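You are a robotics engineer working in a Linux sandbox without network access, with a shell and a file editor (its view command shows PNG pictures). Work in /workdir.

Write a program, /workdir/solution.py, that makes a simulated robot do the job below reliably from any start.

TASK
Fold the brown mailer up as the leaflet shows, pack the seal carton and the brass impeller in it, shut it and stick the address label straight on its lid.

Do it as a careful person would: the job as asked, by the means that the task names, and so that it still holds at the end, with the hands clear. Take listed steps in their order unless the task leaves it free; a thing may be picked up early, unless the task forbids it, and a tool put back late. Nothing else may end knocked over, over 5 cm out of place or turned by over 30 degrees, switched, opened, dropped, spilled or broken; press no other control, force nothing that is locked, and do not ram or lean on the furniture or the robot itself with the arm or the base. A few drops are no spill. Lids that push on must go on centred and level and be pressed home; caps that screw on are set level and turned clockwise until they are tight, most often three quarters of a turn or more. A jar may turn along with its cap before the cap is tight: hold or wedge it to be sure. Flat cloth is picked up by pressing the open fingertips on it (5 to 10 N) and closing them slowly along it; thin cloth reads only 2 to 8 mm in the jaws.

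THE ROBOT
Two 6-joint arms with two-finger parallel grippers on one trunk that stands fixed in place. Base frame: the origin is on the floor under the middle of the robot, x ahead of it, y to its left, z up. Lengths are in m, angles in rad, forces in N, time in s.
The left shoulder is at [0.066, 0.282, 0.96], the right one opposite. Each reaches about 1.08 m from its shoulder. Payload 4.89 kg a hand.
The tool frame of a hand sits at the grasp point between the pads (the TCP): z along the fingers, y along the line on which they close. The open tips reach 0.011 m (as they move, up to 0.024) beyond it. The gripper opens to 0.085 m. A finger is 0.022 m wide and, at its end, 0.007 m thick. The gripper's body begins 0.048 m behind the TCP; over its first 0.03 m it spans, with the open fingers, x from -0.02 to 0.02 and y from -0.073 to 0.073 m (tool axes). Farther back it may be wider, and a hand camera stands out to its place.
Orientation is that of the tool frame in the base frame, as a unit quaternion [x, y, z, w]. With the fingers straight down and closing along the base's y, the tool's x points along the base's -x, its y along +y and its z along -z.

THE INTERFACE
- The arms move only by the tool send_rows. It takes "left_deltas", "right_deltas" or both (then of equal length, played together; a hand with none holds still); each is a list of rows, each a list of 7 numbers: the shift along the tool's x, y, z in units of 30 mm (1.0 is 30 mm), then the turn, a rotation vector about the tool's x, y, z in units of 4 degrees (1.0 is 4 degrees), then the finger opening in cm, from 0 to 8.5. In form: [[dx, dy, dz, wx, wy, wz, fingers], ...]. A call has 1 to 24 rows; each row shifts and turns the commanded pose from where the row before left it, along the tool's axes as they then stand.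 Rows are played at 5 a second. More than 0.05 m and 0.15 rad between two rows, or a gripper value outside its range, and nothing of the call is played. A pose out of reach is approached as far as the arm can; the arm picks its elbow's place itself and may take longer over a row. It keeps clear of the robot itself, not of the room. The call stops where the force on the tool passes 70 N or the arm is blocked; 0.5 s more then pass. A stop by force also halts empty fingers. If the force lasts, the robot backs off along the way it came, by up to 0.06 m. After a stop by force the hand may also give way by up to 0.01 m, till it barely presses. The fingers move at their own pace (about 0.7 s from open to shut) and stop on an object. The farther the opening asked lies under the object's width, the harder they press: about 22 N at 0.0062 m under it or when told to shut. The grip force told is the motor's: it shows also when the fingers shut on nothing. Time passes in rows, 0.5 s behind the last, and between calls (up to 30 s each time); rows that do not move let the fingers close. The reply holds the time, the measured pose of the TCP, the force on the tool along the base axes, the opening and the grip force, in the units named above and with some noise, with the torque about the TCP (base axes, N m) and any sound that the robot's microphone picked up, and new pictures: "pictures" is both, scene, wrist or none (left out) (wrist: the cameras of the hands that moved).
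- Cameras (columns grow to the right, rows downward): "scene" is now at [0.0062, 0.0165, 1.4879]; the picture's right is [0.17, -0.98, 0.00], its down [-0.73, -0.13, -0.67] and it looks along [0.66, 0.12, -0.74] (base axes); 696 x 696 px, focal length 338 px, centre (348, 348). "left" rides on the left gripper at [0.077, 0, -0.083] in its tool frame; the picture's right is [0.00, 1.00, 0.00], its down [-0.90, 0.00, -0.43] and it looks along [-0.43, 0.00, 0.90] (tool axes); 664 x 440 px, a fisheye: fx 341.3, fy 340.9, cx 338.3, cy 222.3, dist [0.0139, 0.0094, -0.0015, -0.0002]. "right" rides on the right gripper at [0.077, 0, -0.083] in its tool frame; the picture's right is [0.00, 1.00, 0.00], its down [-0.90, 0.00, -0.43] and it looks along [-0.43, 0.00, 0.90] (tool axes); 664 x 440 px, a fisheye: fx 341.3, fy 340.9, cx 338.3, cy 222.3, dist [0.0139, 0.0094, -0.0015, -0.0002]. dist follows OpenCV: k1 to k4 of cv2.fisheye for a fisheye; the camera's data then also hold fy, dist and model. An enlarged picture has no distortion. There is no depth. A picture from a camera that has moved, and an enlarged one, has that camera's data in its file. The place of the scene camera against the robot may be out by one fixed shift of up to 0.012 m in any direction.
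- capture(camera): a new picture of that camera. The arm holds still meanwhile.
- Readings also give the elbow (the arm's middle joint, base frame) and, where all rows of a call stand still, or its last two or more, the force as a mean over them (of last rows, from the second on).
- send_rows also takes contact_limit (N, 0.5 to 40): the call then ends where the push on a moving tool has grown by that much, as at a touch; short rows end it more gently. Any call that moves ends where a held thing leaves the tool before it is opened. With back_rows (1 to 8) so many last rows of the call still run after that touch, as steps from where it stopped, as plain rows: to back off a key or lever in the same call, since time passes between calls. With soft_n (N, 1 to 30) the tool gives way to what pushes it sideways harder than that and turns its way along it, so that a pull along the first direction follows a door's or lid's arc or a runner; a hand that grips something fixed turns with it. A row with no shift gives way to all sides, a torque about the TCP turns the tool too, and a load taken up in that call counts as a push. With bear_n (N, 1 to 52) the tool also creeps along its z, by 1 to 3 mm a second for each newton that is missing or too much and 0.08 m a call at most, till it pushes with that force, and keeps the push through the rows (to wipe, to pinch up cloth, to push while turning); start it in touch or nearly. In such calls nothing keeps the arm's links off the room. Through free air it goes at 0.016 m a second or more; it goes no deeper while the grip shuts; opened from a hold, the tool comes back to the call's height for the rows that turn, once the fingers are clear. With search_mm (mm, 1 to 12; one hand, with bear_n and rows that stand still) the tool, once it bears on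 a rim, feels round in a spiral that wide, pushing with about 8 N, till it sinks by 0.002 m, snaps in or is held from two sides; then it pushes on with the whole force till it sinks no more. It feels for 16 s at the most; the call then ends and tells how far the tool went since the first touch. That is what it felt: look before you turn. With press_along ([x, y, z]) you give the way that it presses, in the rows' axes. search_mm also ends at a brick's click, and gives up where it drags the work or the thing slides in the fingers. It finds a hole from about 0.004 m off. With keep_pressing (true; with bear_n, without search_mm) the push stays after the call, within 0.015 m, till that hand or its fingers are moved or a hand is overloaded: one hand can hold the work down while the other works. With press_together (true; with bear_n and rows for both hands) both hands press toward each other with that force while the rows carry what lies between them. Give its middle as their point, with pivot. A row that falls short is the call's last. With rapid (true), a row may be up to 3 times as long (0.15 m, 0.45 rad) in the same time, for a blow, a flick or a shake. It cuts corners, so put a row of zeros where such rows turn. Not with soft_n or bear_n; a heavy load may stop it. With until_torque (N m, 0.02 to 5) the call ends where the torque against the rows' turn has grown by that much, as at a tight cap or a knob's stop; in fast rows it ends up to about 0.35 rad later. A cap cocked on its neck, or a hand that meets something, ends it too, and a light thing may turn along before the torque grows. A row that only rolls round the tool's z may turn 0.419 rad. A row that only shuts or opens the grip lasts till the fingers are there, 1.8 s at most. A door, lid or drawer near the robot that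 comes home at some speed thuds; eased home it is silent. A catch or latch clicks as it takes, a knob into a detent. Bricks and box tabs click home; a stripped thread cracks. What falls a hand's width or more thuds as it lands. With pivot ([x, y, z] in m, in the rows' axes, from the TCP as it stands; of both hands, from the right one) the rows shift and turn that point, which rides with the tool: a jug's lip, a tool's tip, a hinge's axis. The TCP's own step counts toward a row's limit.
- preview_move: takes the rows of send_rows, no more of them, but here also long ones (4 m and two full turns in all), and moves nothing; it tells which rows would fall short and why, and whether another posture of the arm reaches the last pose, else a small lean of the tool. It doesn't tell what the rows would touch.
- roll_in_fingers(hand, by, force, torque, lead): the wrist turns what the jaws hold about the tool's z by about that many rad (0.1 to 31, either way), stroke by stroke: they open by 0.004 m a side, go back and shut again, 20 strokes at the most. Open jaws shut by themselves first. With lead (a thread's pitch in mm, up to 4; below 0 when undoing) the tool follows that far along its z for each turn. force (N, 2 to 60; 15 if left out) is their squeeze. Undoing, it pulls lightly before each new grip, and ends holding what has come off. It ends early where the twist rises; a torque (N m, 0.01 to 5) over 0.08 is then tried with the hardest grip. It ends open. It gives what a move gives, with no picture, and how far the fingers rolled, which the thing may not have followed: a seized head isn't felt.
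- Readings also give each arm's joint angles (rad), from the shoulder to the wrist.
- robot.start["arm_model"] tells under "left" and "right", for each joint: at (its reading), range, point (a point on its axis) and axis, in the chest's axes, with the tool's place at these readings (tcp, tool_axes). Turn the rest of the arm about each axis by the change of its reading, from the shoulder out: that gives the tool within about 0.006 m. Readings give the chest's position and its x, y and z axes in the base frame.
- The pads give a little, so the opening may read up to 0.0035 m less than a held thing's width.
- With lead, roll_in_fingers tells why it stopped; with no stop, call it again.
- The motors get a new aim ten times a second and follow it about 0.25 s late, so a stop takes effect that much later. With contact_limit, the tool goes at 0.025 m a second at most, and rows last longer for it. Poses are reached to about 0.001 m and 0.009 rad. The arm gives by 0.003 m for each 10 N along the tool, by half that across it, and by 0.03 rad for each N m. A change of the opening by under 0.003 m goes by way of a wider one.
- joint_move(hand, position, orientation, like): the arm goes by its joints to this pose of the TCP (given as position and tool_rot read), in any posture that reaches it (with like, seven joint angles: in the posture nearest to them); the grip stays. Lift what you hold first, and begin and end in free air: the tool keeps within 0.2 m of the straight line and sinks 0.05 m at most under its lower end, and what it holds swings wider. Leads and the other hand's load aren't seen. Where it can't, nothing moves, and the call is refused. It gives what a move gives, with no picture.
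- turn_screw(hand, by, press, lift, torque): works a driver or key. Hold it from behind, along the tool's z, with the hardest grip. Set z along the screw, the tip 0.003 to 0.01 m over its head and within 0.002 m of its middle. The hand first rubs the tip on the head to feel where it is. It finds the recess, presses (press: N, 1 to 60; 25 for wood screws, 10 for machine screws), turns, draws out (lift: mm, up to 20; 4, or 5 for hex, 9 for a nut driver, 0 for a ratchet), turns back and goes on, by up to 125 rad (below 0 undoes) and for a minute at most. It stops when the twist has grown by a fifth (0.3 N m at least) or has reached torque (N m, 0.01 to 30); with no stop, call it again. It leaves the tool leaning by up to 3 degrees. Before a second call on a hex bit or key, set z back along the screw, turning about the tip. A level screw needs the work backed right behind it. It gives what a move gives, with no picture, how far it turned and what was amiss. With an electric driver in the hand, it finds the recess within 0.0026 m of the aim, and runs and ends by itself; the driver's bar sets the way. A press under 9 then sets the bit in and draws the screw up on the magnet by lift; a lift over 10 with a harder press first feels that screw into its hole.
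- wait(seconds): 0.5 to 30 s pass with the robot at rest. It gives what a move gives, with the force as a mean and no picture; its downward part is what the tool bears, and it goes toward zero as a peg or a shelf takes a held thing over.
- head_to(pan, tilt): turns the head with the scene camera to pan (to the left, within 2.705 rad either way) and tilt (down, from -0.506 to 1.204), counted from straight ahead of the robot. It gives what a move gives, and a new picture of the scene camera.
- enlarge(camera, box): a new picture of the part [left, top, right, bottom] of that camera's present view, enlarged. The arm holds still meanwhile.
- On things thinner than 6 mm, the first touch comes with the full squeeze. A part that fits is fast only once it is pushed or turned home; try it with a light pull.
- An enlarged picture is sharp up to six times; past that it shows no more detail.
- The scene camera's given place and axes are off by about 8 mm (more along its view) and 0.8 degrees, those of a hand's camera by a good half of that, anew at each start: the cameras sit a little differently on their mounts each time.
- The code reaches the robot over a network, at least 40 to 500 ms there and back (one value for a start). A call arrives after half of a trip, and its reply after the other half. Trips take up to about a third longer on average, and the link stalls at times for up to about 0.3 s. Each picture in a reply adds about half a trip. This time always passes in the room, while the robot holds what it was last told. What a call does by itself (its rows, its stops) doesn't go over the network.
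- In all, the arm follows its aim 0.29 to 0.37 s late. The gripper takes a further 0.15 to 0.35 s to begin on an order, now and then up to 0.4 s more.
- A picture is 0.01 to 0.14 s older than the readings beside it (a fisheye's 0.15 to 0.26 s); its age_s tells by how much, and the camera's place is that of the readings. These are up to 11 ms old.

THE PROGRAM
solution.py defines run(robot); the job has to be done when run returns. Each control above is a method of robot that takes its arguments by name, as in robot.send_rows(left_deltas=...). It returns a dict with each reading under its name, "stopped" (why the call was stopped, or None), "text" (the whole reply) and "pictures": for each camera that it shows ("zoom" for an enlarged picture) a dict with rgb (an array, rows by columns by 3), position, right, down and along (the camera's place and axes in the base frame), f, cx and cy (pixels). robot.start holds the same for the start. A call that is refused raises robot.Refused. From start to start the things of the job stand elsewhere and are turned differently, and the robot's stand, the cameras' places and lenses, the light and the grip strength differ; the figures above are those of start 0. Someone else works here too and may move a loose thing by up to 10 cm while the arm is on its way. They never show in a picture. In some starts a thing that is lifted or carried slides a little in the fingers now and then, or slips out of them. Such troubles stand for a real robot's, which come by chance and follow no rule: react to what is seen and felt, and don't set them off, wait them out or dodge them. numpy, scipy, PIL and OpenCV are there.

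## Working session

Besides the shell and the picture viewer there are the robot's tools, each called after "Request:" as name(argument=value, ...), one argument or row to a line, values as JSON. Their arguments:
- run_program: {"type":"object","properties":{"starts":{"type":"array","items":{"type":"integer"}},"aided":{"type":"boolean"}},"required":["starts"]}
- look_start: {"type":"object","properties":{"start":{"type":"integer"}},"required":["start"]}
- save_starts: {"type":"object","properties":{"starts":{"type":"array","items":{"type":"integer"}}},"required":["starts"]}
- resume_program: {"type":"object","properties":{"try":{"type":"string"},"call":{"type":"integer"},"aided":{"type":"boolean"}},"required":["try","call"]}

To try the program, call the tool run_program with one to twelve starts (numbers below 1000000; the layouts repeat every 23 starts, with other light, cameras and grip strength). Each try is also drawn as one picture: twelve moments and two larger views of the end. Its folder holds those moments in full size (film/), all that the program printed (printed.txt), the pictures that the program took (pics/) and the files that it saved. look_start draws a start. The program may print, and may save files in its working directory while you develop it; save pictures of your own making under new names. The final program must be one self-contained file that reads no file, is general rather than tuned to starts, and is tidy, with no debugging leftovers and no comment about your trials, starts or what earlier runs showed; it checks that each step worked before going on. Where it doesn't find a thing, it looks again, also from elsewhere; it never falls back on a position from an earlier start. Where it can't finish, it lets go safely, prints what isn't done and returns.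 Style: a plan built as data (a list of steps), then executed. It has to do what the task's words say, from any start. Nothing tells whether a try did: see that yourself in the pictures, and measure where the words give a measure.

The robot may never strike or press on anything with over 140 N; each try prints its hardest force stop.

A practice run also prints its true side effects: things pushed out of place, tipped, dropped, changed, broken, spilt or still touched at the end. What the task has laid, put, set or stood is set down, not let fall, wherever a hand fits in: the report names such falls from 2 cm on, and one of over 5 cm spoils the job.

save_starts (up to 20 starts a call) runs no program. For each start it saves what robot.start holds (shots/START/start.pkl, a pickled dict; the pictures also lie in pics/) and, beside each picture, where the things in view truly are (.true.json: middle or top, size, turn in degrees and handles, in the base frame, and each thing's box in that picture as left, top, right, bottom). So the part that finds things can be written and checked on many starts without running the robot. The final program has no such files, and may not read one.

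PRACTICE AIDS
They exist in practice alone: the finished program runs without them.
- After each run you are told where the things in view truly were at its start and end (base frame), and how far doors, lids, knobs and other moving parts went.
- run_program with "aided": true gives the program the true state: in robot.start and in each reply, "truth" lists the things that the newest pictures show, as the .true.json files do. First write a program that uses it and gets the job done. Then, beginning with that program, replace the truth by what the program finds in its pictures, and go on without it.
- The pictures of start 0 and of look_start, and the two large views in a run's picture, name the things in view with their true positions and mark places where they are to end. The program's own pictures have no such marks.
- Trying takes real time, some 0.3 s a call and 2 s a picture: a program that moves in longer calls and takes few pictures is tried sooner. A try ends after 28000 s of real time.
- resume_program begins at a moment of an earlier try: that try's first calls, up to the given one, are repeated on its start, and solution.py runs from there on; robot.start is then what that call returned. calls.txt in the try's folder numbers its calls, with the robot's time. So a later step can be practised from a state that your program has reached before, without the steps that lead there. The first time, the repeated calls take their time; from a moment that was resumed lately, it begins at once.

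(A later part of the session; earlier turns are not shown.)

```bash
cd /workdir && cat dev/route.py
```

```text
# ---------------------------------------------------------------- room on the table

MIDDLE = vec(0, 60)
NOTCH_PAIRS = vec(((-1, 1), (1, 1)), ((-1, 1), (1, -1)), ((-1, -1), (1, 1))) * (141.7, 57.8)
RIM = np.vstack([np.linspace(o, np.roll(o, -1, 0), 2, endpoint=False).reshape(-1, 2)
                 for name, (_, o, _, _) in PANELS.items() if name.split()[-1] in ('front', 'tuck', 'ear', 'wing', 'inner')])
HAND_ROOM = vec((-240, 0), (-270, 80), (-285, 150), (-240, 200), (-140, 290))
RADIUS = {CARTON: 43, IMPELLER: 26}
OVERHANG, LAST_PULL = 22, 25


def place_of(state): return vec(state['x'], state['y'], state['yaw'])
def to_shoulder(hand, xy): return vec(60, 420 if hand == 'left' else -420) - xy


def overreach(hand, xy):
    """How far a place lies beyond the reach of an upright hand."""
    return np.linalg.norm(to_shoulder(hand, xy), axis=-1) - 900


def lean_for(hand, xy):
    """The lean towards the shoulder that brings a place within the hand's reach."""
    way = to_shoulder(hand, xy)
    return way / np.linalg.norm(way) * np.interp(overreach(hand, xy), [0, 45, 85, 119, 144], [0, 10, 20, 30, 40])


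def laid(points, places):
    """Table coordinates of the blank's points when it lies at these places (x, y, yaw)."""
    x, y, yaw = np.moveaxis(places, -1, 0)[..., None]
    return np.stack([x + points[:, 0] * sind(yaw) + points[:, 1] * cosd(yaw),
                     y - points[:, 0] * cosd(yaw) + points[:, 1] * sind(yaw)], -1)


def between(start, end, count):
    """Places on the way from start to end, the blank's middle going straight."""
    def offset(place): return laid(MIDDLE[None], place * (0, 0, 1))[..., 0, :] @ np.eye(2, 3)
    way = np.linspace(start + offset(start), end + offset(end), count, axis=-2)
    return way - offset(way)


class Table:
    """The table's near edge and what room there is on it."""

    def __init__(self, edge, pictures, blank, places):
        self.edge, self.places, grid = edge, places, table_grid(300, 1300, -600, 700, 4)
        free = edge.local(grid)[..., 1] < 12
        for look, radius in RADIUS.items():
            free |= np.linalg.norm(grid[..., :2] - place_of(places[look])[:2], axis=-1) < radius + 12
        for p in pictures:
            covered = grown(p.outline(mailer(blank, p.place()[0])), 5) & ~p.dark
            free |= p.read(p.table | covered, grid) > 0.5
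        taken = cv2.morphologyEx((~free).astype(np.uint8), cv2.MORPH_OPEN, np.ones((3, 3)))
        self.clearance = 4 * (cv2.distanceTransform(1 - taken, cv2.DIST_L2, 5) - cv2.distanceTransform(taken, cv2.DIST_L2, 5))

    def room(self, xy, parts=tuple(RADIUS)):
        """The distance to whatever stands on the table, the mailer aside."""
        cells = np.clip(np.round((xy - (300, -600)) / 4), 0, vec(*self.clearance.shape) - 1).astype(int)
        return np.min([self.clearance[cells[..., 0], cells[..., 1]]]
                      + [np.linalg.norm(xy - place_of(self.places[k])[:2], axis=-1) - RADIUS[k] for k in parts], axis=0)

    def inland(self, xy): return (xy - self.edge.origin[:2]) @ self.edge.axes[:2, 1]
    def to_feeder(self, xy): return np.linalg.norm(xy - frame_of(self.places[LABEL]).point([0, 25, 0])[:2], axis=-1)

    def spot_for(self, look, box):
        """A free spot for a part, within easy reach and far to the right, and by how much it beats the part's place."""
        def cost(xy): return xy[..., 1] + 2 * np.maximum(overreach('right', xy) + 85, 0) + 0.05 * xy[..., 0]
        spots, corners = table_grid(600, 950, -400, 0, 8)[..., :2].reshape(-1, 2), np.vstack(mailer(box, np.zeros(3)))[:, :2]
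        free = np.min([self.room(spots, [k for k in RADIUS if k is not look]) - 52, self.inland(spots) - 75,
                       np.linalg.norm(spots[:, None] - corners, axis=-1).min(1) - 70], axis=0)
        best = spots[np.argmin(cost(spots) - 10 * np.minimum(free, 0))]
        return best, cost(place_of(self.places[look])[:2]) - cost(best)

    def working_place(self, along, inland=OVERHANG):
        return (self.edge.origin + along[..., None] * -self.edge.axes[:, 0] + inland * self.edge.axes[:, 1]) * (1, 1, 0) + (0, 0, self.edge.yaw)

    def stroke_costs(self, start, end):
        """How awkward it is to slide the blank from start to end, for each pair of notches."""
        def short(values, wanted): return (np.maximum(wanted - values, 0) ** 2).mean(-1)
        way = between(start, end, 8)
        common = 20 + short(self.room(laid(RIM, way)).min(-1), 28) + short(self.inland(laid(MIDDLE[None], way))[..., 0], 70)
        common = common + np.abs(end - start) @ (0.03, 0.03, 0.05)
        costs = []
        for pair in NOTCH_PAIRS:
            tips = laid(pair + 12 * np.sign(pair), way)
            line = tips[..., 0, :] - tips[..., 1, :]
            tips = np.where((line[..., 4, 1] > 0)[..., None, None, None], tips, tips[..., ::-1, :])
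            line = tips[..., 0, :] - tips[..., 1, :]
            cost = common + 20 * short(-abs(np.degrees(np.arctan2(line[..., 0], line[..., 1]))), -72)
            cost = cost + 8 * short(self.inland(tips).min(-1), 28)
            for i, hand in enumerate(HANDS):
                beyond = overreach(hand, tips[..., i, :])
                cost = cost + 8 * short(-beyond, -115) + 0.01 * short(-beyond, 0) + 3 * short(self.to_feeder(tips[..., i, :]), 140)
            costs.append(cost)
        advance = self.inland(laid(NOTCH_PAIRS[0], start)) - self.inland(laid(NOTCH_PAIRS[0], end))
        sideways = abs(end - start)[..., 1:2]
        costs[0] = costs[0] + 5 * short(advance, 0) + short(1.5 * advance.mean(-1, keepdims=True) + 20, sideways)
        return np.stack(costs, -1)

    def route(self, start):
        """The first stroke (pair of notches, end) of the best way to a working place at the edge, and if it is the last."""
        chance, best = np.random.default_rng(0), (np.inf,)
        for stops in range(4):
            turning = np.linspace(start[2], 0, stops + 1)[1:]
            centre, spread = vec(50, *np.ravel([(self.edge.origin[0] + 160, 50, yaw) for yaw in turning])), vec(70, *(60, 80, 40) * stops)
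            for _ in range(4 + 8 * stops):
                trials = centre + spread * chance.normal(size=(300, len(centre)))
                goal, ready = self.working_place(trials[:, 0]), self.working_place(trials[:, 0], OVERHANG + LAST_PULL)
                places = [np.tile(start, (300, 1)), *np.swapaxes(trials[:, 1:].reshape(300, stops, 3), 0, 1), ready]
                strokes = [self.stroke_costs(a, b) for a, b in zip(places, places[1:])]
                cost = (sum(s[:, 1:].min(1) + 40 for s in strokes[:-1]) + strokes[-1][:, 0] + (trials[:, 0] - 50) ** 2 / 250
                        + 0.3 * np.maximum(120 - self.to_feeder(laid(HAND_ROOM, goal)).min(-1), 0) ** 2
                        + np.maximum(30 - self.room(laid(RIM, goal)).min(-1), 0) ** 2)
                order = np.argsort(cost)
                i, elite = order[0], trials[order[:20]]
                if cost[i] < best[0]:
                    best = (cost[i], 1 + strokes[0][i, 1:].argmin(), places[1][i], False) if stops else (cost[i], 0, goal[i], True)
                centre, spread = elite.mean(0), 1.2 * elite.std(0) + 1
            if best[0] < 100 + 70 * stops:
                break
        self.cost = best[0]
        return NOTCH_PAIRS[best[1]], best[2], best[3]
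```

```bash
cd /workdir && sed -n 1,380p dev/steps.py
```

```text
# ---------------------------------------------------------------- what is known of the things

class Job:
    """The robot, and the things as they were last seen."""

    def __init__(self, robot):
        self.robot, self.arms, self.eyes = robot, Arms(robot), Eyes(robot)
        self.box = self.table = self.held = None
        self.places = {}
        self.attempt = 0

    def find_box(self, expected={}):
        """Look where the mailer is and how its creases stand, above all those whose expected angles are given."""
        loose = {'x': 8, 'y': 8, 'yaw': 4, **{c: 4 for c in ('back', 'lid') if c in self.box}, **dict.fromkeys(expected, 15)}
        for reach, turned in ((0, 0), (130, 48), (300, 180)):
            state = {**self.box, **expected}
            if reach:
                state = search(MAILER, state, self.eyes.take('scene'), reach, state['yaw'] + np.arange(-turned, turned, 6), 5)[1]
                state['yaw'] = (state['yaw'] + 180) % 360 - 180
            picture = self.eyes.close_up(np.vstack(mailer(state, self.eyes.scene.place()[0])))
            for crease in expected:
                state = swept(state, picture, crease)
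            agreement, state = fit(MAILER, state, [picture], loose)
            if agreement > 0.75:
                self.box, self.arms.frame = state, frame_of(state)
                return state
        raise Failed('the mailer does not look as it should')

    def box_has_moved(self):
        before, now = place_of(self.box), place_of(self.find_box())
        return np.abs((now - before) * (1, 1, 3)).max() > 6

    def find(self, look, pictures, reach):
        """Seek a loose thing within reach of where it was last seen. True if it was found."""
        state = self.places.get(look) or {'x': 820, 'y': 50, 'yaw': 0, 'z': LABEL.height}
        yaws = {CARTON: np.arange(-90, 90, 15), IMPELLER: [0], LABEL: np.arange(-45, 45, 10)}[look]
        score, state, picture = max(((*search(look, state, p, reach, yaws, 3), p) for p in pictures), key=lambda hit: hit[0])
        if look is LABEL:
            score, state = fit(look, state, [picture], {'x': 8, 'y': 8, 'yaw': 8}, reaches=(10, 6, 4, 4))
            found = score > 0.85
        else:
            score, state = search(look, state, picture, 8, state['yaw'] + np.arange(-12, 13, 2) * (look is CARTON), 1)
            found = score > (0.6 if look is CARTON else 0.45)
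        if found:
            self.places[look] = state
        return found

    def find_anywhere(self, look):
        """Seek a thing all over the table: with the hands out of the way, then from above with a hand's camera."""
        self.places.pop(look, None)
        hand = 'left' if look is LABEL else 'right'
        for view in (but(ASIDE, y=-150), but(ASIDE, x=420, y=-100), pose(330, 130, 230, az=-45), pose(250, 0, 230, az=-20)):
            self.arms.go(hand, sided(hand, view), still=2)
            half = table_grid(600, 1050, *((50, 600) if hand == 'left' else (-450, 100)), 50).reshape(-1, 3)
            if self.find(look, [self.eyes.take(hand), self.eyes.close_up(half)], 550):
                return
        raise Failed(f'the {look.shape.__name__} is nowhere to be seen')


def sided(hand, p): return p if hand == 'right' else mirrored(p)
def both(*path): return {hand: [sided(hand, p) for p in path] for hand in HANDS}
def go(job, hand, *path, **options): return job.arms.go(hand, *(sided(hand, p) for p in path), **options)
def holds_card(job, hand): return 1 < job.arms.gap(hand) < 6


PARK = pose(190, -70, 130, az=-110, lx=20, ly=-15)
ASIDE = pose(290, -70, 150, az=-100, lx=15, ly=-10)


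def survey(job):
    """Find the blank, set the three cameras right against each other on it, and map the table."""
    arms, eyes = job.arms, job.eyes
    if job.attempt:
        arms.frame = Frame(600, 50)
        arms.move(both(pose(400, 0, 250)))
        job.robot.head_to(pan=0.1, tilt=0.8)
        eyes.take('scene')
    pictures = [eyes.scene]
    score, box = search(MAILER, {'x': 800, 'y': 60}, eyes.scene, 330, range(-180, 180, 6), 6)
    if score < 0.35:
        return False
    middle = frame_of(box).point([*MIDDLE, 0])
    arms.frame, views = Frame(np.clip(middle[0], 720, 780), np.clip(middle[1], 0, 150)), []
    for view in (pose(230, 0, 200, az=0), pose(190, -40, 230), pose(150, 0, 170, az=-180)):
        arms.move(both(view), still=2)
        views += [eyes.take(hand) for hand in HANDS]
        pictures += [eyes.take('scene')]
    views += [eyes.close_up(np.vstack(mailer(box, eyes.scene.place()[0])), margin=30)]
    agreement, job.box = fit(MAILER, box, views, {'x': 30, 'y': 30, 'yaw': 10}, list(MOUNT_ERROR), (40, 25, 12, 7, 4, 4))
    edge, pictures = table_edge(views[:2] + views[4:6]), pictures[::-1] + views[:6]
    if agreement < 0.8 or edge is None:
        return False
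    for look in (LABEL, CARTON, IMPELLER):
        if not job.find(look, pictures[3:4] + views[look is not LABEL:6:2], 550):
            job.find_anywhere(look)
    job.table = Table(edge, pictures, job.box, job.places)
    return True


# ---------------------------------------------------------------- folding the tray

def lies_ready(job):
    return (abs(job.table.inland(place_of(job.box)[:2]) - OVERHANG) < 6 and abs(job.box['yaw'] - job.table.edge.yaw) < 2)


def slide_blank(job):
    """One stroke towards the edge, with a fingertip in each of two notches of the outline."""
    arms = job.arms
    if lies_ready(job):
        return True
    start = place_of(job.box)
    notches, end, last = job.table.route(start)
    stops = [start, end + LAST_PULL * job.table.edge.axes[:, 1], end] if last else [start, end]
    way = np.vstack([between(a, b, 3 + int(abs(b - a)[2] / 8))[1:] for a, b in zip(stops, stops[1:])])
    notches = notches[np.argsort(-laid(notches, (start + end) / 2)[:, 1])]
    az = 90 * round(-1 - (start[2] + end[2]) / 180)
    half_tip = vec(7, 11) if az % 180 else vec(11, 7)

    def tip(hand, notch, place, room, z):
        p = Frame(*place).to_base(pose(*(notch + np.sign(notch) * (half_tip + room)), z, az))
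        p[4:6] = lean_for(hand, p[:2])
        return arms.frame.from_base(but(p, dz=abs(tool_axes(p)[2, :2]) @ (11, 7)))

    def tips(*path): return {hand: [tip(hand, notch, *stop) for stop in path] for hand, notch in zip(HANDS, notches)}

    arms.move({hand: [but(arms.aim(hand), z=max(arms.aim(hand)[2], 110))] + path
               for hand, path in tips((start, 6, 110), (start, 6, 35)).items()})
    if job.box_has_moved():
        return False
    start, bearing = place_of(job.box), dict(bear_n=4, keep_pressing=True)
    arms.move(tips((start, 6, 14), (start, 6, 1)), step=15, still=1)
    if job.table.inland(laid(notches + 12 * np.sign(notches), np.r_[[start], way])).min() < 15:
        bearing = {}
    arms.move(tips((start, 6, 1)), still=2, **bearing)
    z = 1 + np.mean([arms.aim(hand)[2] - path[0][2] for hand, path in tips((start, 6, 1)).items()])
    arms.move(tips(*[(place, 0.6 if last else 3, z) for place in (start, *way)]), step=14, swing=4, still=1, **bearing)
    arms.move(tips((end, 5, 3), (end, 5, 40)))
    job.box.update(x=end[0], y=end[1], yaw=end[2])
    job.find_box()
    return lies_ready(job)


def behind_tuck(angle):
    """A leaning fingertip under the far end of the lid, which stands at this angle to the table."""
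    off, lower = np.interp(angle, [0, 30, 60, 90], [28, 24, 17, 9]), np.interp(angle, [30, 90], [0, 12])
    out, lean = np.interp(angle, [25, 60], [200, 190]), np.interp(angle, [25, 60], [2, 15])
    return pose(54, 56.5 + out * cosd(angle) + off * sind(angle), 1.5 + out * sind(angle) - off * cosd(angle) - lower,
                az=lean - 180, lx=np.interp(angle, [30, 90], [58, 48]), ly=lean)


def behind_back_wall(angle, x=35, height=48):
    return pose(x, 56.5 + height * cosd(angle) + 11 * sind(angle), 1.5 + height * sind(angle) - 11 * cosd(angle),
                az=-160, lx=np.interp(angle, [90, 135], [35, 25]), ly=np.interp(angle, [90, 135], [32, 0]))


def come_behind_lid(job):
    start = min(job.box['back'] - 12, 58)
    go(job, 'right', pose(170, 60, 150, az=-180, lx=45), pose(150, 170, 150, az=-180, lx=50), but(behind_tuck(start), dx=100, dy=10),
       but(behind_tuck(start), dy=10), *map(behind_tuck, np.linspace(start + 12, 94, 3)), still=1)


def raise_back(job):
    """Tip the blank over the edge to get a finger under the lid, hold the floor down and bend the back wall well over."""
    arms, tipping = job.arms, pose(0, -100, 16, ly=-50)
    if job.box.get('back', 0) < 35:
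        ready = pose(110, 262, 30, az=-178, lx=58, ly=2)
        arms.move({'left': [but(tipping, z=70), but(tipping, z=30)], 'right': [pose(130, 200, 90, az=-180, lx=40), but(ready, dz=15)]})
        job.find_box()
        if not lies_ready(job):
            return False
        arms.move({'left': [tipping], 'right': [ready]})
        arms.go('left', but(tipping, z=-11), step=8)
        arms.go('right', but(ready, x=54, y=255), step=20)
        arms.go('left', tipping, pose(0, -90, 40, ly=-55), pose(-15, 2, 45, ly=-66), pose(-15, 2, 24, ly=-66), step=20)
        arms.go('left', pose(-15, 2, 12, ly=-66), step=4)
        if not arms.press('left', 30):
            return False
        arms.go('right', *map(behind_tuck, range(25, 91, 13)), step=30)
    else:
        come_behind_lid(job)
    arms.go('right', behind_back_wall(93, 50, 170), behind_back_wall(95, 45, 100), behind_back_wall(95), step=30)
    arms.go('right', *map(behind_back_wall, (110, 128)), step=15)
    arms.go('right', *map(behind_back_wall, (140, 150, 157)), step=8, still=2)
    arms.wait(15)
    arms.go('right', *map(behind_back_wall, (140, 120, 100, 80, 65)), step=12)
    arms.go('right', but(behind_back_wall(60), x=175, dy=10, dz=20), pose(220, 60, 140, az=-135, lx=20))
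    return job.find_box({'back': 83, 'lid': 0})['back'] > 70


def under_front_wall(angle, overlap=14):
    """A fingertip, leaning by 45 degrees, that bears the front wall at this angle."""
    wall, finger = vec(cosd(angle), sind(angle)), vec(1, 1) / np.sqrt(2)
    touch = 62.9 * wall - overlap * (finger if angle < 45 else wall)
    out, z = vec(56.5, 1.5) + touch + 1.5 * wall[::-1] * (1, -1) + 11 * finger * (1, -1)
    return pose(22, -out, z, ly=-45)


def raise_front(job):
    """Hold the floor down and bend the overhanging front wall up and over."""
    arms, start = job.arms, job.box.get('front', 0) - 8
    arms.move({'left': [pose(-60, -30, 80, lx=-28, ly=-20), pose(-20, 20, 30, lx=-28, ly=-12), pose(-20, 20, 13, lx=-28, ly=-12)],
               'right': [pose(200, 0, 140, az=-135, lx=20), pose(120, -150, 80, ly=-45), pose(30, -150, 10, ly=-45)]})
    if not arms.press('left', 35):
        return False
    arms.go('right', but(under_front_wall(start), dy=-25), *map(under_front_wall, np.linspace(start, 90, 8)),
            *(under_front_wall(a, 13) for a in (105, 120, 132)), step=15, still=8)
    arms.go('right', *map(under_front_wall, (110, 85, 60)), pose(50, -105, 90, ly=-40), PARK, ASIDE)
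    return job.find_box({'front': 72})['front'] > 45


GRIP = pose(45, -56.5, 22, az=0, lx=18)


def leave_front_wall(job, hand):
    free = but(sided(hand, job.arms.aim(hand)), gap=24)
    go(job, hand, free, still=2)
    go(job, hand, drawn_back(free, 75), but(PARK, az=-60), ASIDE)


def hold_front(job, hand):
    """Take the front wall in one hand and set the other hand free."""
    arms, free, ready = job.arms, other(hand), but(GRIP, dy=-10, gap=60)
    go(job, hand, but(PARK, az=-60), but(drawn_back(ready, 85), dx=25), drawn_back(ready, 60), ready)
    go(job, hand, but(GRIP, gap=14), still=2)
    go(job, hand, GRIP, still=4)
    if not holds_card(job, hand):
        leave_front_wall(job, hand)
        job.find_box({'front': 72})
        return False
    if arms.aim(free)[1] > -30:
        arms.go(free, but(arms.aim(free), dz=20))
        go(job, free, pose(60, -5, 110, lx=28, ly=-12), PARK, ASIDE)
    else:
        leave_front_wall(job, free)
    job.box['front'] = 90
    job.find_box()
    return True


def fold_ears(job, hand):
    """Sweep the two ears of this side in, far past square."""
    def at(end, x, y, z, bearing):
        return pose(x, end * y, z, az=-180 + end * bearing, lx=55 * cosd(bearing), ly=end * 55 * sind(bearing))

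    ears = {f'{hand} front ear': -1, f'{hand} back ear': 1}
    go(job, hand, PARK)
    for ear, end in ears.items():
        if job.box.get(ear, 0) < 70:
            go(job, hand, *(at(end, *p) for p in ((165, 100, 45, 30), (130, 80, 17, 30), (126, 52, 17, 20), (112, 32, 18, 5),
                                                  (92, 24, 20, -10), (72, 27, 22, -20), (61, 37, 22, -25))), step=25, still=4)
            go(job, hand, *(at(end, *p) for p in ((72, 24, 24, -20), (125, 16, 28, 0), (175, 0, 45, 0))))
    go(job, hand, PARK, ASIDE)
    box = job.find_box(dict.fromkeys(ears, 88))
    return min(box[ear] for ear in ears) >= 70


def right_back_wall(job):
    """Push the back wall upright again, so that its ears come to lie inside the side walls."""
    go(job, 'right', PARK)
    come_behind_lid(job)
    go(job, 'right', behind_tuck(80), but(behind_tuck(80), x=190), PARK, ASIDE)
    return job.find_box({'back': 83})['back'] > 76


def under_side(angle, overlap=22):
    """A leaning fingertip under the front edge of the side flap, which stands at this angle."""
    off = np.interp(angle, [0, 30, 60, 90], [17, 18, 16, 13])
    return pose(93.2 + 104 * cosd(angle) + off * sind(angle), -52 + 0.707 * overlap,
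                1.5 + 104 * sind(angle) - off * cosd(angle) - 0.707 * overlap, ly=-45)


def roll_side(job, hand):
    """Raise a side flap, roll it over the ears between the open fingers, and press its tabs into their slots."""
    arms, flap = job.arms, [f'{hand} {part}' for part in ('outer', 'top', 'inner')]

    def jaws(x, z, lean, gap, y=0, ly=0):
        return pose(x + gap / 2 * cosd(lean), y, z - gap / 2 * sind(lean), lx=lean, ly=ly, gap=gap)

    def off_table(p): return but(p, dy=min(0, -14 - job.table.inland(arms.frame.point(sided(hand, p)[:3])[:2])) * (p[2] < 10))

    low = off_table(but(under_side(-3, 20), dz=-15))
    go(job, hand, PARK, pose(200, -90, 40, ly=-45), but(low, dy=-30), low)
    go(job, hand, *(off_table(under_side(a)) for a in (0, 12, 25, 40, 55, 70, 87)), step=20)
    go(job, hand, jaws(104, 104, 10, 0, -25, -30), jaws(104, 104, 12, 70, -25, -30), step=15, still=2)
    go(job, hand, jaws(84, 102, 20, 70, -8, -10), jaws(65, 94, 20, 70), jaws(50, 82, 20, 70), step=20)
    go(job, hand, jaws(45, 62, 15, 62), jaws(50, 42, 8, 48), jaws(62, 34, 0, 36, 10, -15), step=10)
    clicks, pinch = arms.clicks, pose(89.8, 24, 21, ly=-35, gap=6.5)
    for _ in range(4):
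        go(job, hand, pose(86, 22, 26, ly=-35, gap=24), pinch, step=8, still=3)
        if arms.gap(hand) > 10.4:
            go(job, hand, but(pinch, dz=5, gap=0), still=3)
            go(job, hand, pinch, still=2)
        arms.press(hand, 50)
        arms.go(hand, but(arms.aim(hand), gap=10), still=6, bear_n=50, keep_pressing=True, push=-UP)
        if arms.clicks > clicks:
            break
    arms.go(hand, but(arms.aim(hand), gap=30, dz=20), still=1)
    go(job, hand, pose(89.8, 0, 100, ly=-20, gap=30), PARK, ASIDE)
    job.box.update(dict.fromkeys(flap, 90))
    job.find_box({flap[0]: 90})
    return arms.clicks > clicks and job.box[flap[0]] > 80


def push_inland(job, hand):
    """Push the tray wholly onto the table and let go of it."""
    job.arms.go(hand, but(job.arms.aim(hand), dy=60), step=14)
    job.box.update(zip('xy', job.arms.frame.point([0, 60, 0])))
    job.arms.frame = frame_of(job.box)
    leave_front_wall(job, hand)
    return job.table.inland(place_of(job.find_box())[:2]) > 60


# ---------------------------------------------------------------- the two parts

IN_TRAY = {CARTON: pose(-12, 2, 4), IMPELLER: pose(23, 2, 4, az=-52)}
LANE = 260


def local_place(job, look):
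    x, y, _ = job.arms.frame.local([*place_of(job.places[look])[:2], 0])
    return x, y, job.places[look]['yaw'] - job.arms.frame.yaw


def in_lane(p, **changes): return but(p, x=max(p[0], LANE), **changes)
def holds_part(job): return job.arms.gap('right') - 3 > job.arms.aim('right')[6] > 30


def grip_for(job, look):
    """The pose that grips a part as it lies, leaning if it lies far off."""
    def tilt(az): return np.linalg.norm(lean) / max(cosd(az - inward), 0.01)

    x, y, yaw = local_place(job, look)
    lean = lean_for('right', place_of(job.places[look])[:2]) @ job.arms.frame.axes[:2, :2]
    inward = np.degrees(np.arctan2(lean[1], lean[0])) if lean.any() else -60 if look is CARTON else -20
    grips = [((yaw + a - inward + 180) % 360 - 180 + inward, 48 if a % 180 else 72) for a in range(0, 360, 90)]
    az, width = min(grips, key=lambda g: tilt(g[0]) + g[1] / 2 + abs(g[0] - inward) / 100) if look is CARTON else (inward, 52)
    lean = min(tilt(az), 40) * vec(cosd(az), sind(az))
    return pose(*(vec(x, y) - 0.2 * lean), 4 + 11 * sind(np.linalg.norm(lean)), az, *lean, gap=width - 9)


def pick_up(job, look):
    """Look at a part from close by, grip it and lift it a little. Gives the pose in which it was gripped."""
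    def astride(grip, height): return drawn_back(but(grip, gap=min(grip[6] + 33, 85)), height)

    arms = job.arms
    for _ in range(5):
        grip = grip_for(job, look)
        above = astride(grip, 96)
        arms.go('right', *[in_lane(above, y=y) for y in (-20, above[1]) if arms.aim('right')[1] < -20 < above[1]], above, still=2)
        if not job.find(look, [job.eyes.take('right')], 140):
            arms.go('right', in_lane(above), ASIDE)
            job.find_anywhere(look)
        elif np.linalg.norm((grip_for(job, look) - grip)[:2]) < 20:
            grip = grip_for(job, look)
            arms.go('right', astride(grip, 70), astride(grip, 28))
            if not arms.go('right', astride(grip, 6), contact_limit=6):
                arms.go('right', grip, still=3)
            carry(job, but(grip, dz=30))
            return grip
    raise Failed(f'the {look.shape.__name__} is not to be reached')


def carry(job, *path):
    if holds_part(job):
        job.arms.go('right', *path, step=35)


def set_down(job, put):
    """Lower what is held until it stands, and let go of it. True if it was still held."""
    arms, held = job.arms, holds_part(job)
    if held:
        arms.go('right', but(put, dz=-4), contact_limit=4)
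    arms.go('right', opened(but(arms.aim('right'), dz=1), max(put[6] + 17, arms.aim('right')[6])), still=2)
    return held


def see_part(job, look):
    """Draw the hand back and look where the part has come to lie."""
```

```bash
cd /workdir && sed -n 381,750p dev/steps.py
```

```text
    arms = job.arms
    job.places[look].update(zip('xy', arms.frame.point(arms.aim('right')[:3])))
    arms.go('right', drawn_back(arms.aim('right'), max(110 - arms.aim('right')[2], 10)), still=2)
    found = job.find(look, [job.eyes.take('right')], 120)
    arms.go('right', in_lane(arms.aim('right'), z=110), ASIDE)
    if not found:
        job.find_anywhere(look)


def carry_aside(job, look, grip):
    x, y, _ = job.arms.frame.local([*job.table.spot_for(look, job.box)[0], 0])
    carry(job, in_lane(grip, dz=30), but(grip, x=x, y=y, dz=30), but(grip, x=x, y=y, dz=14))
    set_down(job, but(grip, x=x, y=y))
    see_part(job, look)


def make_room(job, look):
    """Put a part down near at hand and out of the blank's way, unless it lies so already."""
    job.arms.frame = Frame(job.table.edge.origin[0] + 80, 50)
    if job.table.spot_for(look, job.box)[1] > 60:
        carry_aside(job, look, pick_up(job, look))
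    return job.table.spot_for(look, job.box)[1] <= 60


def pack(job, look):
    """Pick a part up, carry it low to the tray, set it down inside and look that it lies there."""
    arms, grip = job.arms, pick_up(job, look)
    if grip[4:6].any():
        carry_aside(job, look, grip)
        return False
    put = but(IN_TRAY[look], gap=grip[6])
    carry(job, in_lane(grip, dz=30), but(put, x=max(grip[0], LANE), dz=30))
    job.find_box()
    carry(job, but(put, x=190, dz=30))
    carry(job, but(put, x=165, z=84), but(put, z=84), but(put, z=22))
    if set_down(job, put) and look is CARTON:
        nudge = but(arms.aim('right'), x=-41, z=21, lx=22, gap=60)
        arms.go('right', nudge, step=10, still=1)
        arms.go('right', but(nudge, x=-20, z=60, lx=10), but(nudge, x=-20, z=70, lx=0))
    see_part(job, look)
    job.find_box()
    x, y, _ = local_place(job, look)
    return abs(x) < 70 and abs(y) < 40


# ---------------------------------------------------------------- the lid

def on_lid(job, p):
    """Pose p, given for a lid that stands upright on y = 0 and z = 0, on the lid as it stands."""
    back = job.box['back']
    hinge = vec(0, 56.5 + 62.9 * cosd(back), 1.5 + 62.9 * sind(back))
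    return swung(but(p, dy=hinge[1], dz=hinge[2]), hinge, [back + job.box['lid'] - 90, 0, 0])


def wing_grip(job, angle, gap=0, away=0):
    return on_lid(job, swung(drawn_back(pose(108, 0, 44, az=0, lx=50, gap=gap), away), vec(81.8, 0, 0), [0, 0, -angle]))


def tuck_grip(job, angle, gap=0, away=0):
    return on_lid(job, swung(drawn_back(pose(36, 0, 132, az=0, lx=45, gap=gap), away), vec(0, 0, 109.6), [angle, 0, 0]))


BESIDE_LID = pose(230, 20, 190, az=-30, lx=40, gap=45)


def take_wing(job, hand):
    """Grip a wing of the lid, as it stands."""
    angle = job.box.get(f'{hand} wing', 0)
    go(job, hand, BESIDE_LID, wing_grip(job, angle, 45, 70), wing_grip(job, angle, 45))
    go(job, hand, wing_grip(job, angle, 14), still=1)
    go(job, hand, wing_grip(job, angle), still=3)
    if holds_card(job, hand):
        return True
    go(job, hand, wing_grip(job, angle, 45), still=2)
    go(job, hand, wing_grip(job, angle, 45, 70), BESIDE_LID)
    job.find_box({f'{hand} wing': 0, 'lid': 0})
    return False


def fold_tuck(job):
    """Swing the tuck flap forward, then bend it further between the open fingers."""
    def jaws(front, up, behind): return on_lid(job, pose(15, (behind - front) / 2, 109.6 + up, az=0, lx=45, gap=front + behind))

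    arms, start = job.arms, job.box.get('tuck', 0)
    arms.go('right', but(BESIDE_LID, z=230))
    if start < 30:
        arms.go('right', tuck_grip(job, start, 45, 70), tuck_grip(job, start, 45))
        arms.go('right', tuck_grip(job, start, 14), still=1)
        arms.go('right', tuck_grip(job, start), still=3)
        arms.go('right', *(tuck_grip(job, a) for a in np.linspace(start, 82, 6)[1:]), still=5)
        arms.go('right', *(tuck_grip(job, a) for a in (62, 43)))
        arms.go('right', tuck_grip(job, 43, 24), still=2)
        arms.go('right', tuck_grip(job, 43, 24, 65))
    arms.go('right', but(jaws(22, 66, 16), dx=45), jaws(22, 52, 16), jaws(29, 25, 9), jaws(32, 6, 6),
            jaws(32, -6 - 4 * job.attempt, 2), step=15, still=2)
    arms.go('right', jaws(32, 6, 6), jaws(30, 30, 12), step=15)
    arms.go('right', but(jaws(30, 30, 12), x=140), BESIDE_LID)
    return job.find_box({'tuck': 60})['tuck'] > 48


def swing_wings(job):
    """Swing each wing in while the other hand holds the lid, and let both go."""
    wings = {f'{hand} wing': 54 for hand in HANDS}
    for hand in HANDS[::-1]:
        go(job, hand, *(wing_grip(job, a) for a in range(15, 106, 15)), still=2)
        go(job, hand, *(wing_grip(job, a) for a in (88, 71, 54)))
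    job.arms.move(both(wing_grip(job, 54, 24)), still=2)
    job.arms.move(both(wing_grip(job, 54, 24, 55), wing_jaws(job, 24, 95, 16)))
    box = job.find_box(wings)
    return min(box[wing] for wing in wings) > 35


def wing_jaws(job, front, out, behind):
    return on_lid(job, pose(81.8 + out, (behind - front) / 2, 56, az=0, lx=65, gap=front + behind))


def pinch_wings(job):
    """Fold the wings flat onto the lid between the fingers: they spring back to stand square."""
    def path(*stops): return {hand: [sided(hand, wing_jaws(job, *s)) for s in stops] for hand in hands}

    arms, wings = job.arms, {f'{hand} wing': 93 for hand in HANDS}
    hands = [hand for hand in HANDS if job.box[f'{hand} wing'] < 86] or HANDS
    arms.move(path((24, 70, 16), (24, 34, 16)))
    arms.move(path((27, 12, 13), (30, -4, 10), (30, -18, 4), (26, -28, 3)), step=12)
    arms.move(path((14, -30, 2.5)), step=15, still=1)
    arms.move(path((7.5 - job.attempt, -30, 1.5)), still=4 + 10 * job.attempt)
    arms.move(path((14, -30, 4), (28, -26, 6), (32, -10, 10), (30, 10, 12), (30, 60, 12), (24, 95, 16)), step=15)
    box = job.find_box(wings)
    return min(box[wing] for wing in wings) >= 86 - 4 * job.attempt


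def behind_lid(lid, gap, below, lift=0, lean=0, tilt=0):
    """The open hand astride the tuck's crease, its rear fingertip on the lid that far below it."""
    y, z = vec(np.interp(lid, [0, 25], [62, 57]), 64.4) + (109.6 - below) * vec(-sind(lid), cosd(lid)) + 1.5 * vec(cosd(lid), sind(lid))
    return pose(20, y - gap / 2 * cosd(tilt), z - gap / 2 * sind(tilt) + lift + 11 * sind(lean), az=0, lx=lean, ly=-tilt, gap=gap)


def astride(lid, tuck, below):
    """Lid and tuck flap between the fingers, the flap bent to that angle."""
    half = 90 - tuck / 2
    return behind_lid(lid, 2 * (below * sind(half) + 1.5 * cosd(half)), below, tilt=lid - half)


def shut_lid(job):
    """Hold the tray down, swing the lid over with the tuck flap bent in between the fingers, and press it home."""
    arms, holding = job.arms, pose(98, 0, 76, az=0, lx=22)
    arms.move({'left': [mirrored(p) for p in (pose(170, 0, 140, az=0, lx=35), but(holding, z=100), holding)],
               'right': [pose(170, 40, 190, az=0, lx=45, gap=52), pose(110, 45, 235, az=0, lx=45, gap=80)]})
    if not arms.press('left', 15):
        return False
    if job.box['lid'] < 25:
        arms.go('right', behind_lid(-12, 80, 10, 50, 40, -10), behind_lid(-12, 80, 10, 0, 40, -10))
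        arms.go('right', behind_lid(5, 80, 10, 0, 35, -14), behind_lid(25, 80, 12, 0, 20, -18), behind_lid(45, 80, 16, tilt=-20), step=18)
    else:
        arms.go('right', behind_lid(45, 80, 16, 60, tilt=-20), behind_lid(45, 80, 16, tilt=-20), step=25)
    arms.go('right', behind_lid(45, 72, 26, tilt=-24),
            *(astride(*a) for a in ((45, 56, 38), (45, 70, 39), (45, 82, 39), (46, 93, 39), (48, 104, 38))),
            behind_lid(52, 40, 36, tilt=19), step=15, still=1)
    arms.go('right', *(behind_lid(lid, 40, below, tilt=tilt) for lid, below, tilt in (
        (60, 36, 26), (66, 35, 26), (72, 33, 17), (78, 32, 7), (85, 32, -6))), step=8)
    for lid in (90, 94, 97):
        arms.go('right', behind_lid(lid, 40, 32, tilt=-16), step=4, still=2)
        if arms.force('right')[2] > 12:
            break
    arms.wait(3)
    arms.go('right', but(arms.aim('right'), dz=15), step=3)
    arms.move({'right': [but(arms.aim('right'), dz=70), SIDE_VIEW], 'left': [but(arms.aim('left'), dz=30), mirrored(SIDE_VIEW)]})
    return is_shut(job)


SIDE_VIEW = pose(205, 0, 195, az=0, lx=42, gap=85)


def is_shut(job):
    job.arms.move(both(SIDE_VIEW), still=2)
    job.box['back'] = 90
    job.find_box({'lid': 90, 'tuck': 88})
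    views, loose = [job.eyes.take(hand) for hand in HANDS], {'x': 2, 'y': 2, 'yaw': 1, 'lid': 10}
    job.box['lid'] = min(max(fit(MAILER, swept({**job.box, 'lid': 90}, view, 'lid'), [view], loose)[1]['lid'] for view in views), 90)
    return job.box['lid'] > 86


# ---------------------------------------------------------------- the label

LABEL_PLACE, LID_TOP, TILE, CORNER = vec(19.5, 0), 65.5, 31.7, vec(33, 16)


def by_corner(x, y, z, pitch, gap=0):
    """Holding the label by its front left corner; its front third hinges at y and z, and its middle is at x."""
    return opened(pose(x - CORNER[0], y - CORNER[1] * cosd(pitch), z + CORNER[1] * sind(pitch), az=-180, ly=pitch - 90), gap)


def face_label(job, picture):
    """Of the label's four ways round, take the one that has the feeder's body behind it."""
    state, behind = job.places[LABEL], table_grid(-35, 35, 68, 88, 5, LABEL.height) - TABLE * UP
    state['yaw'] = min(state['yaw'] + vec(0, 90, -90), key=lambda yaw: abs(yaw) / 200 + picture.read(
        picture.table, frame_of({**state, 'yaw': yaw}).point(behind)).mean())


def peel_label(job):
    """Grip a free corner of the label and peel it off its backing from the side."""
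    arms, box = job.arms, job.arms.frame

    def corner(gap=0): return by_corner(0, -TILE / 2, LABEL.height, 32, gap)

    def peeled(first, second=0, third=0):
        return but(swung(corner(), vec(-TILE / 2, 0, LABEL.height), [0, first, 0]),
                   dx=TILE * (2 - cosd(second) - cosd(third)), dz=TILE * (sind(second) + sind(third)))

    def seen_from(view):
        arms.frame = frame_of(job.places[LABEL])
        arms.go('left', view, still=2)
        picture = job.eyes.take('left')
        if not job.find(LABEL, [picture], 130):
            arms.frame = box
            job.find_anywhere(LABEL)
            return False
        face_label(job, picture)
        before, arms.frame = arms.frame, frame_of(job.places[LABEL])
        return np.linalg.norm(arms.frame.origin - before.origin) < 12 and abs(arms.frame.yaw - before.yaw) < 10

    if not (seen_from(pose(0, -50, 175, az=-170, ly=-25, gap=46)) and seen_from(but(drawn_back(corner(46), 65), dz=25))):
        arms.frame = box
        return False
    arms.go('left', drawn_back(corner(46), 40))
    arms.go('left', corner(46), step=15, still=1)
    arms.go('left', corner(10), still=1)
    arms.go('left', corner(), still=4)
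    for angles in ((10,), (20,), (24,), (24, 4), (24, 8), (24, 14), (24, 22), (24, 24, 5), (24, 24, 12), (24, 24, 24)):
        if not ease(arms, 'left', peeled(*angles)):
            arms.go('left', opened(arms.aim('left'), 30), still=2)
            arms.go('left', drawn_back(arms.aim('left'), 60))
            arms.frame = box
            return False
    arms.go('left', but(peeled(24, 24, 24), dz=20), but(corner(), dz=120), step=20)
    arms.frame = box
    return see_held_label(job)


def ease(arms, hand, goal):
    """Go to a pose against glue, giving it time to yield. True if the hand got there."""
    for _ in range(8):
        stopped = arms.go(hand, goal, swing=4, still=3, contact_limit=5)
        for _ in range(8):
            if np.linalg.norm(arms.force(hand)) > 5:
                arms.wait(2)
        if not stopped:
            return True
    return False


def see_held_label(job):
    """Let the label hang straight down and measure how it sits in the fingers."""
    job.arms.go('left', pose(-220, -30, 165, az=-180), still=4)
    job.held = {'hand': job.arms.measured('left', 0), 'beside': CORNER[0], 'beyond': CORNER[1] + TILE / 2, 'askew': 0, 'swing': 0}
    picture = job.eyes.close_up(held_label(job.held, None)[0], margin=50)
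    agreement, seen = fit(HELD_LABEL, job.held, [picture], {'beside': 6, 'beyond': 6, 'askew': 8, 'swing': 4}, reaches=(36, 20, 12, 7, 4, 4))
    if agreement > 0.6:
        job.held = seen
    return picture.pale[picture.outline(held_label(job.held, None)) > 0].mean() > 0.5


def lay_label(job):
    """Lower the label onto its far edge, lay it down, pin it with the other hand and let go."""
    def tilted(angle, gap=0):
        grip = by_corner(0, TILE * (1.5 - 2 * cosd(angle)), LID_TOP + 2 * TILE * sind(angle), 35, gap)
        grip = but(grip, dx=CORNER[0] - job.held['beside'], dy=CORNER[1] + TILE / 2 - job.held['beyond'])
        return but(swung(grip, np.zeros(3), [0, 0, -job.held['askew']]), dx=LABEL_PLACE[0], dy=LABEL_PLACE[1])

    arms, pin = job.arms, pose(LABEL_PLACE[0] + 28, LABEL_PLACE[1], LID_TOP, az=0, lx=35)
    job.find_box()
    arms.go('left', but(tilted(50), dx=-150, dz=70), but(tilted(50), dx=-60, dz=40), but(tilted(50), dz=25), still=2)
    arms.go('left', *map(tilted, (52, 45, 37, 30, 22, 15, 7, 0)), step=6, still=1)
    arms.go('right', but(pin, x=120, dz=40), but(pin, dz=30), but(pin, dz=13))
    pinned = arms.press('right', 8)
    for gap in (4, 8, 14):
        arms.go('left', tilted(0, gap), still=3)
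    arms.go('left', drawn_back(tilted(0, 14), 45), step=5)
    arms.go('left', drawn_back(tilted(0, 14), 80), mirrored(ASIDE))
    arms.go('right', but(pin, dz=15))
    return pinned


def press_label(job):
    """Press the label on all over, and look that it lies straight on a lid that is still shut."""
    arms, pressed = job.arms, []
    for i, j in ((0, 0), (0, 1), (1, 1), (1, 0), (1, -1), (0, -1), (-1, -1), (-1, 0), (-1, 1)):
        spot = pose(*(LABEL_PLACE + TILE * vec(i, j)), LID_TOP, az=0, lx=10)
        arms.go('right', but(arms.aim('right'), z=LID_TOP + 14), but(spot, dz=14), but(spot, dz=7))
        pressed.append(arms.go('right', but(spot, dz=-15), contact_limit=8))
    arms.go('right', but(arms.aim('right'), z=LID_TOP + 30), SIDE_VIEW)
    shut = is_shut(job)
    job.places[LABEL] = {**job.box, **dict(zip('xy', arms.frame.point([*LABEL_PLACE, 0]))), 'z': LID_TOP}
    picture = job.eyes.close_up(label(job.places[LABEL], None)[0])
    agreement, job.places[LABEL] = fit(LABEL_ON_CARD, job.places[LABEL], [picture], {'x': 10, 'y': 10, 'yaw': 8})
    x, y, yaw = local_place(job, LABEL)
    return all(pressed) and shut and agreement > 0.7 and abs(yaw) < 5 and np.hypot(*(LABEL_PLACE - (x, y))) < 12


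def clear_hands(job):
    job.arms.move(both(but(ASIDE, z=220, gap=60)), still=2)
    return all(np.linalg.norm(job.arms.force(hand)) < 5 for hand in HANDS)


def let_go(job):
    """Set down what is carried, open the fingers and take the hands up and away."""
    arms = job.arms
    if holds_part(job):
        arms.go('right', but(arms.aim('right'), z=3), contact_limit=4)
    for hand in HANDS:
        arms.resync(hand, turned=True)
        arms.go(hand, opened(arms.aim(hand), min(arms.gap(hand) + 14, 85)), still=2)
        arms.go(hand, drawn_back(arms.aim(hand), 70), contact_limit=20)
        arms.go(hand, but(arms.aim(hand), z=max(arms.aim(hand)[2], 200)), contact_limit=20)


# ---------------------------------------------------------------- the plan

Step = namedtuple('Step', 'what action arguments tries back', defaults=((), 3, 0))

PLAN = [
    Step('find the things on the table', survey),
    Step('put the seal carton within easy reach', make_room, (CARTON,), tries=5),
    Step('put the brass impeller within easy reach', make_room, (IMPELLER,), tries=5),
    Step('slide the blank to the edge of the table', slide_blank, tries=9),
    Step('raise the back wall', raise_back),
    Step('raise the front wall', raise_front),
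    Step('hold the front wall with the right hand', hold_front, ('right',)),
    Step('fold the left ears', fold_ears, ('left',)),
    Step('hold the front wall with the left hand', hold_front, ('left',)),
    Step('fold the right ears', fold_ears, ('right',)),
    Step('set the back wall upright', right_back_wall),
    Step('roll and lock the right side wall', roll_side, ('right',), tries=1),
    Step('change hands on the front wall', hold_front, ('right',)),
    Step('roll and lock the left side wall', roll_side, ('left',), tries=1),
    Step('push the tray onto the table', push_inland, ('right',), tries=1),
    Step('pack the seal carton', pack, (CARTON,), tries=5),
    Step('pack the brass impeller', pack, (IMPELLER,), tries=5),
    Step('hold the lid by its left wing', take_wing, ('left',)),
    Step('fold the tuck flap', fold_tuck),
    Step('take the right wing', take_wing, ('right',)),
    Step('swing the wings in', swing_wings, tries=1),
    Step('crease the wings', pinch_wings),
    Step('shut the lid', shut_lid),
    Step('peel the label off the feeder', peel_label, tries=6),
    Step('lay the label on the lid', lay_label, tries=1),
    Step('press the label on', press_label, tries=1),
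    Step('take the hands away', clear_hands),
]


def run(robot):
    job, failures, at = Job(robot), [0] * len(PLAN), 0
    try:
        while at < len(PLAN):
            step, job.attempt = PLAN[at], failures[at]
            if step.action(job, *step.arguments):
                at += 1
                continue
            failures[at] += 1
            if failures[at] >= step.tries:
                raise Failed('its check failed')
            at -= step.back
        print('The mailer is folded, packed, shut and labelled.')
    except (Failed, robot.Refused) as reason:
        print(f'Could not {PLAN[at].what}: {reason}. Not done: {"; ".join(step.what for step in PLAN[at:])}.')
        with contextlib.suppress(Failed, robot.Refused):
            let_go(job)
```

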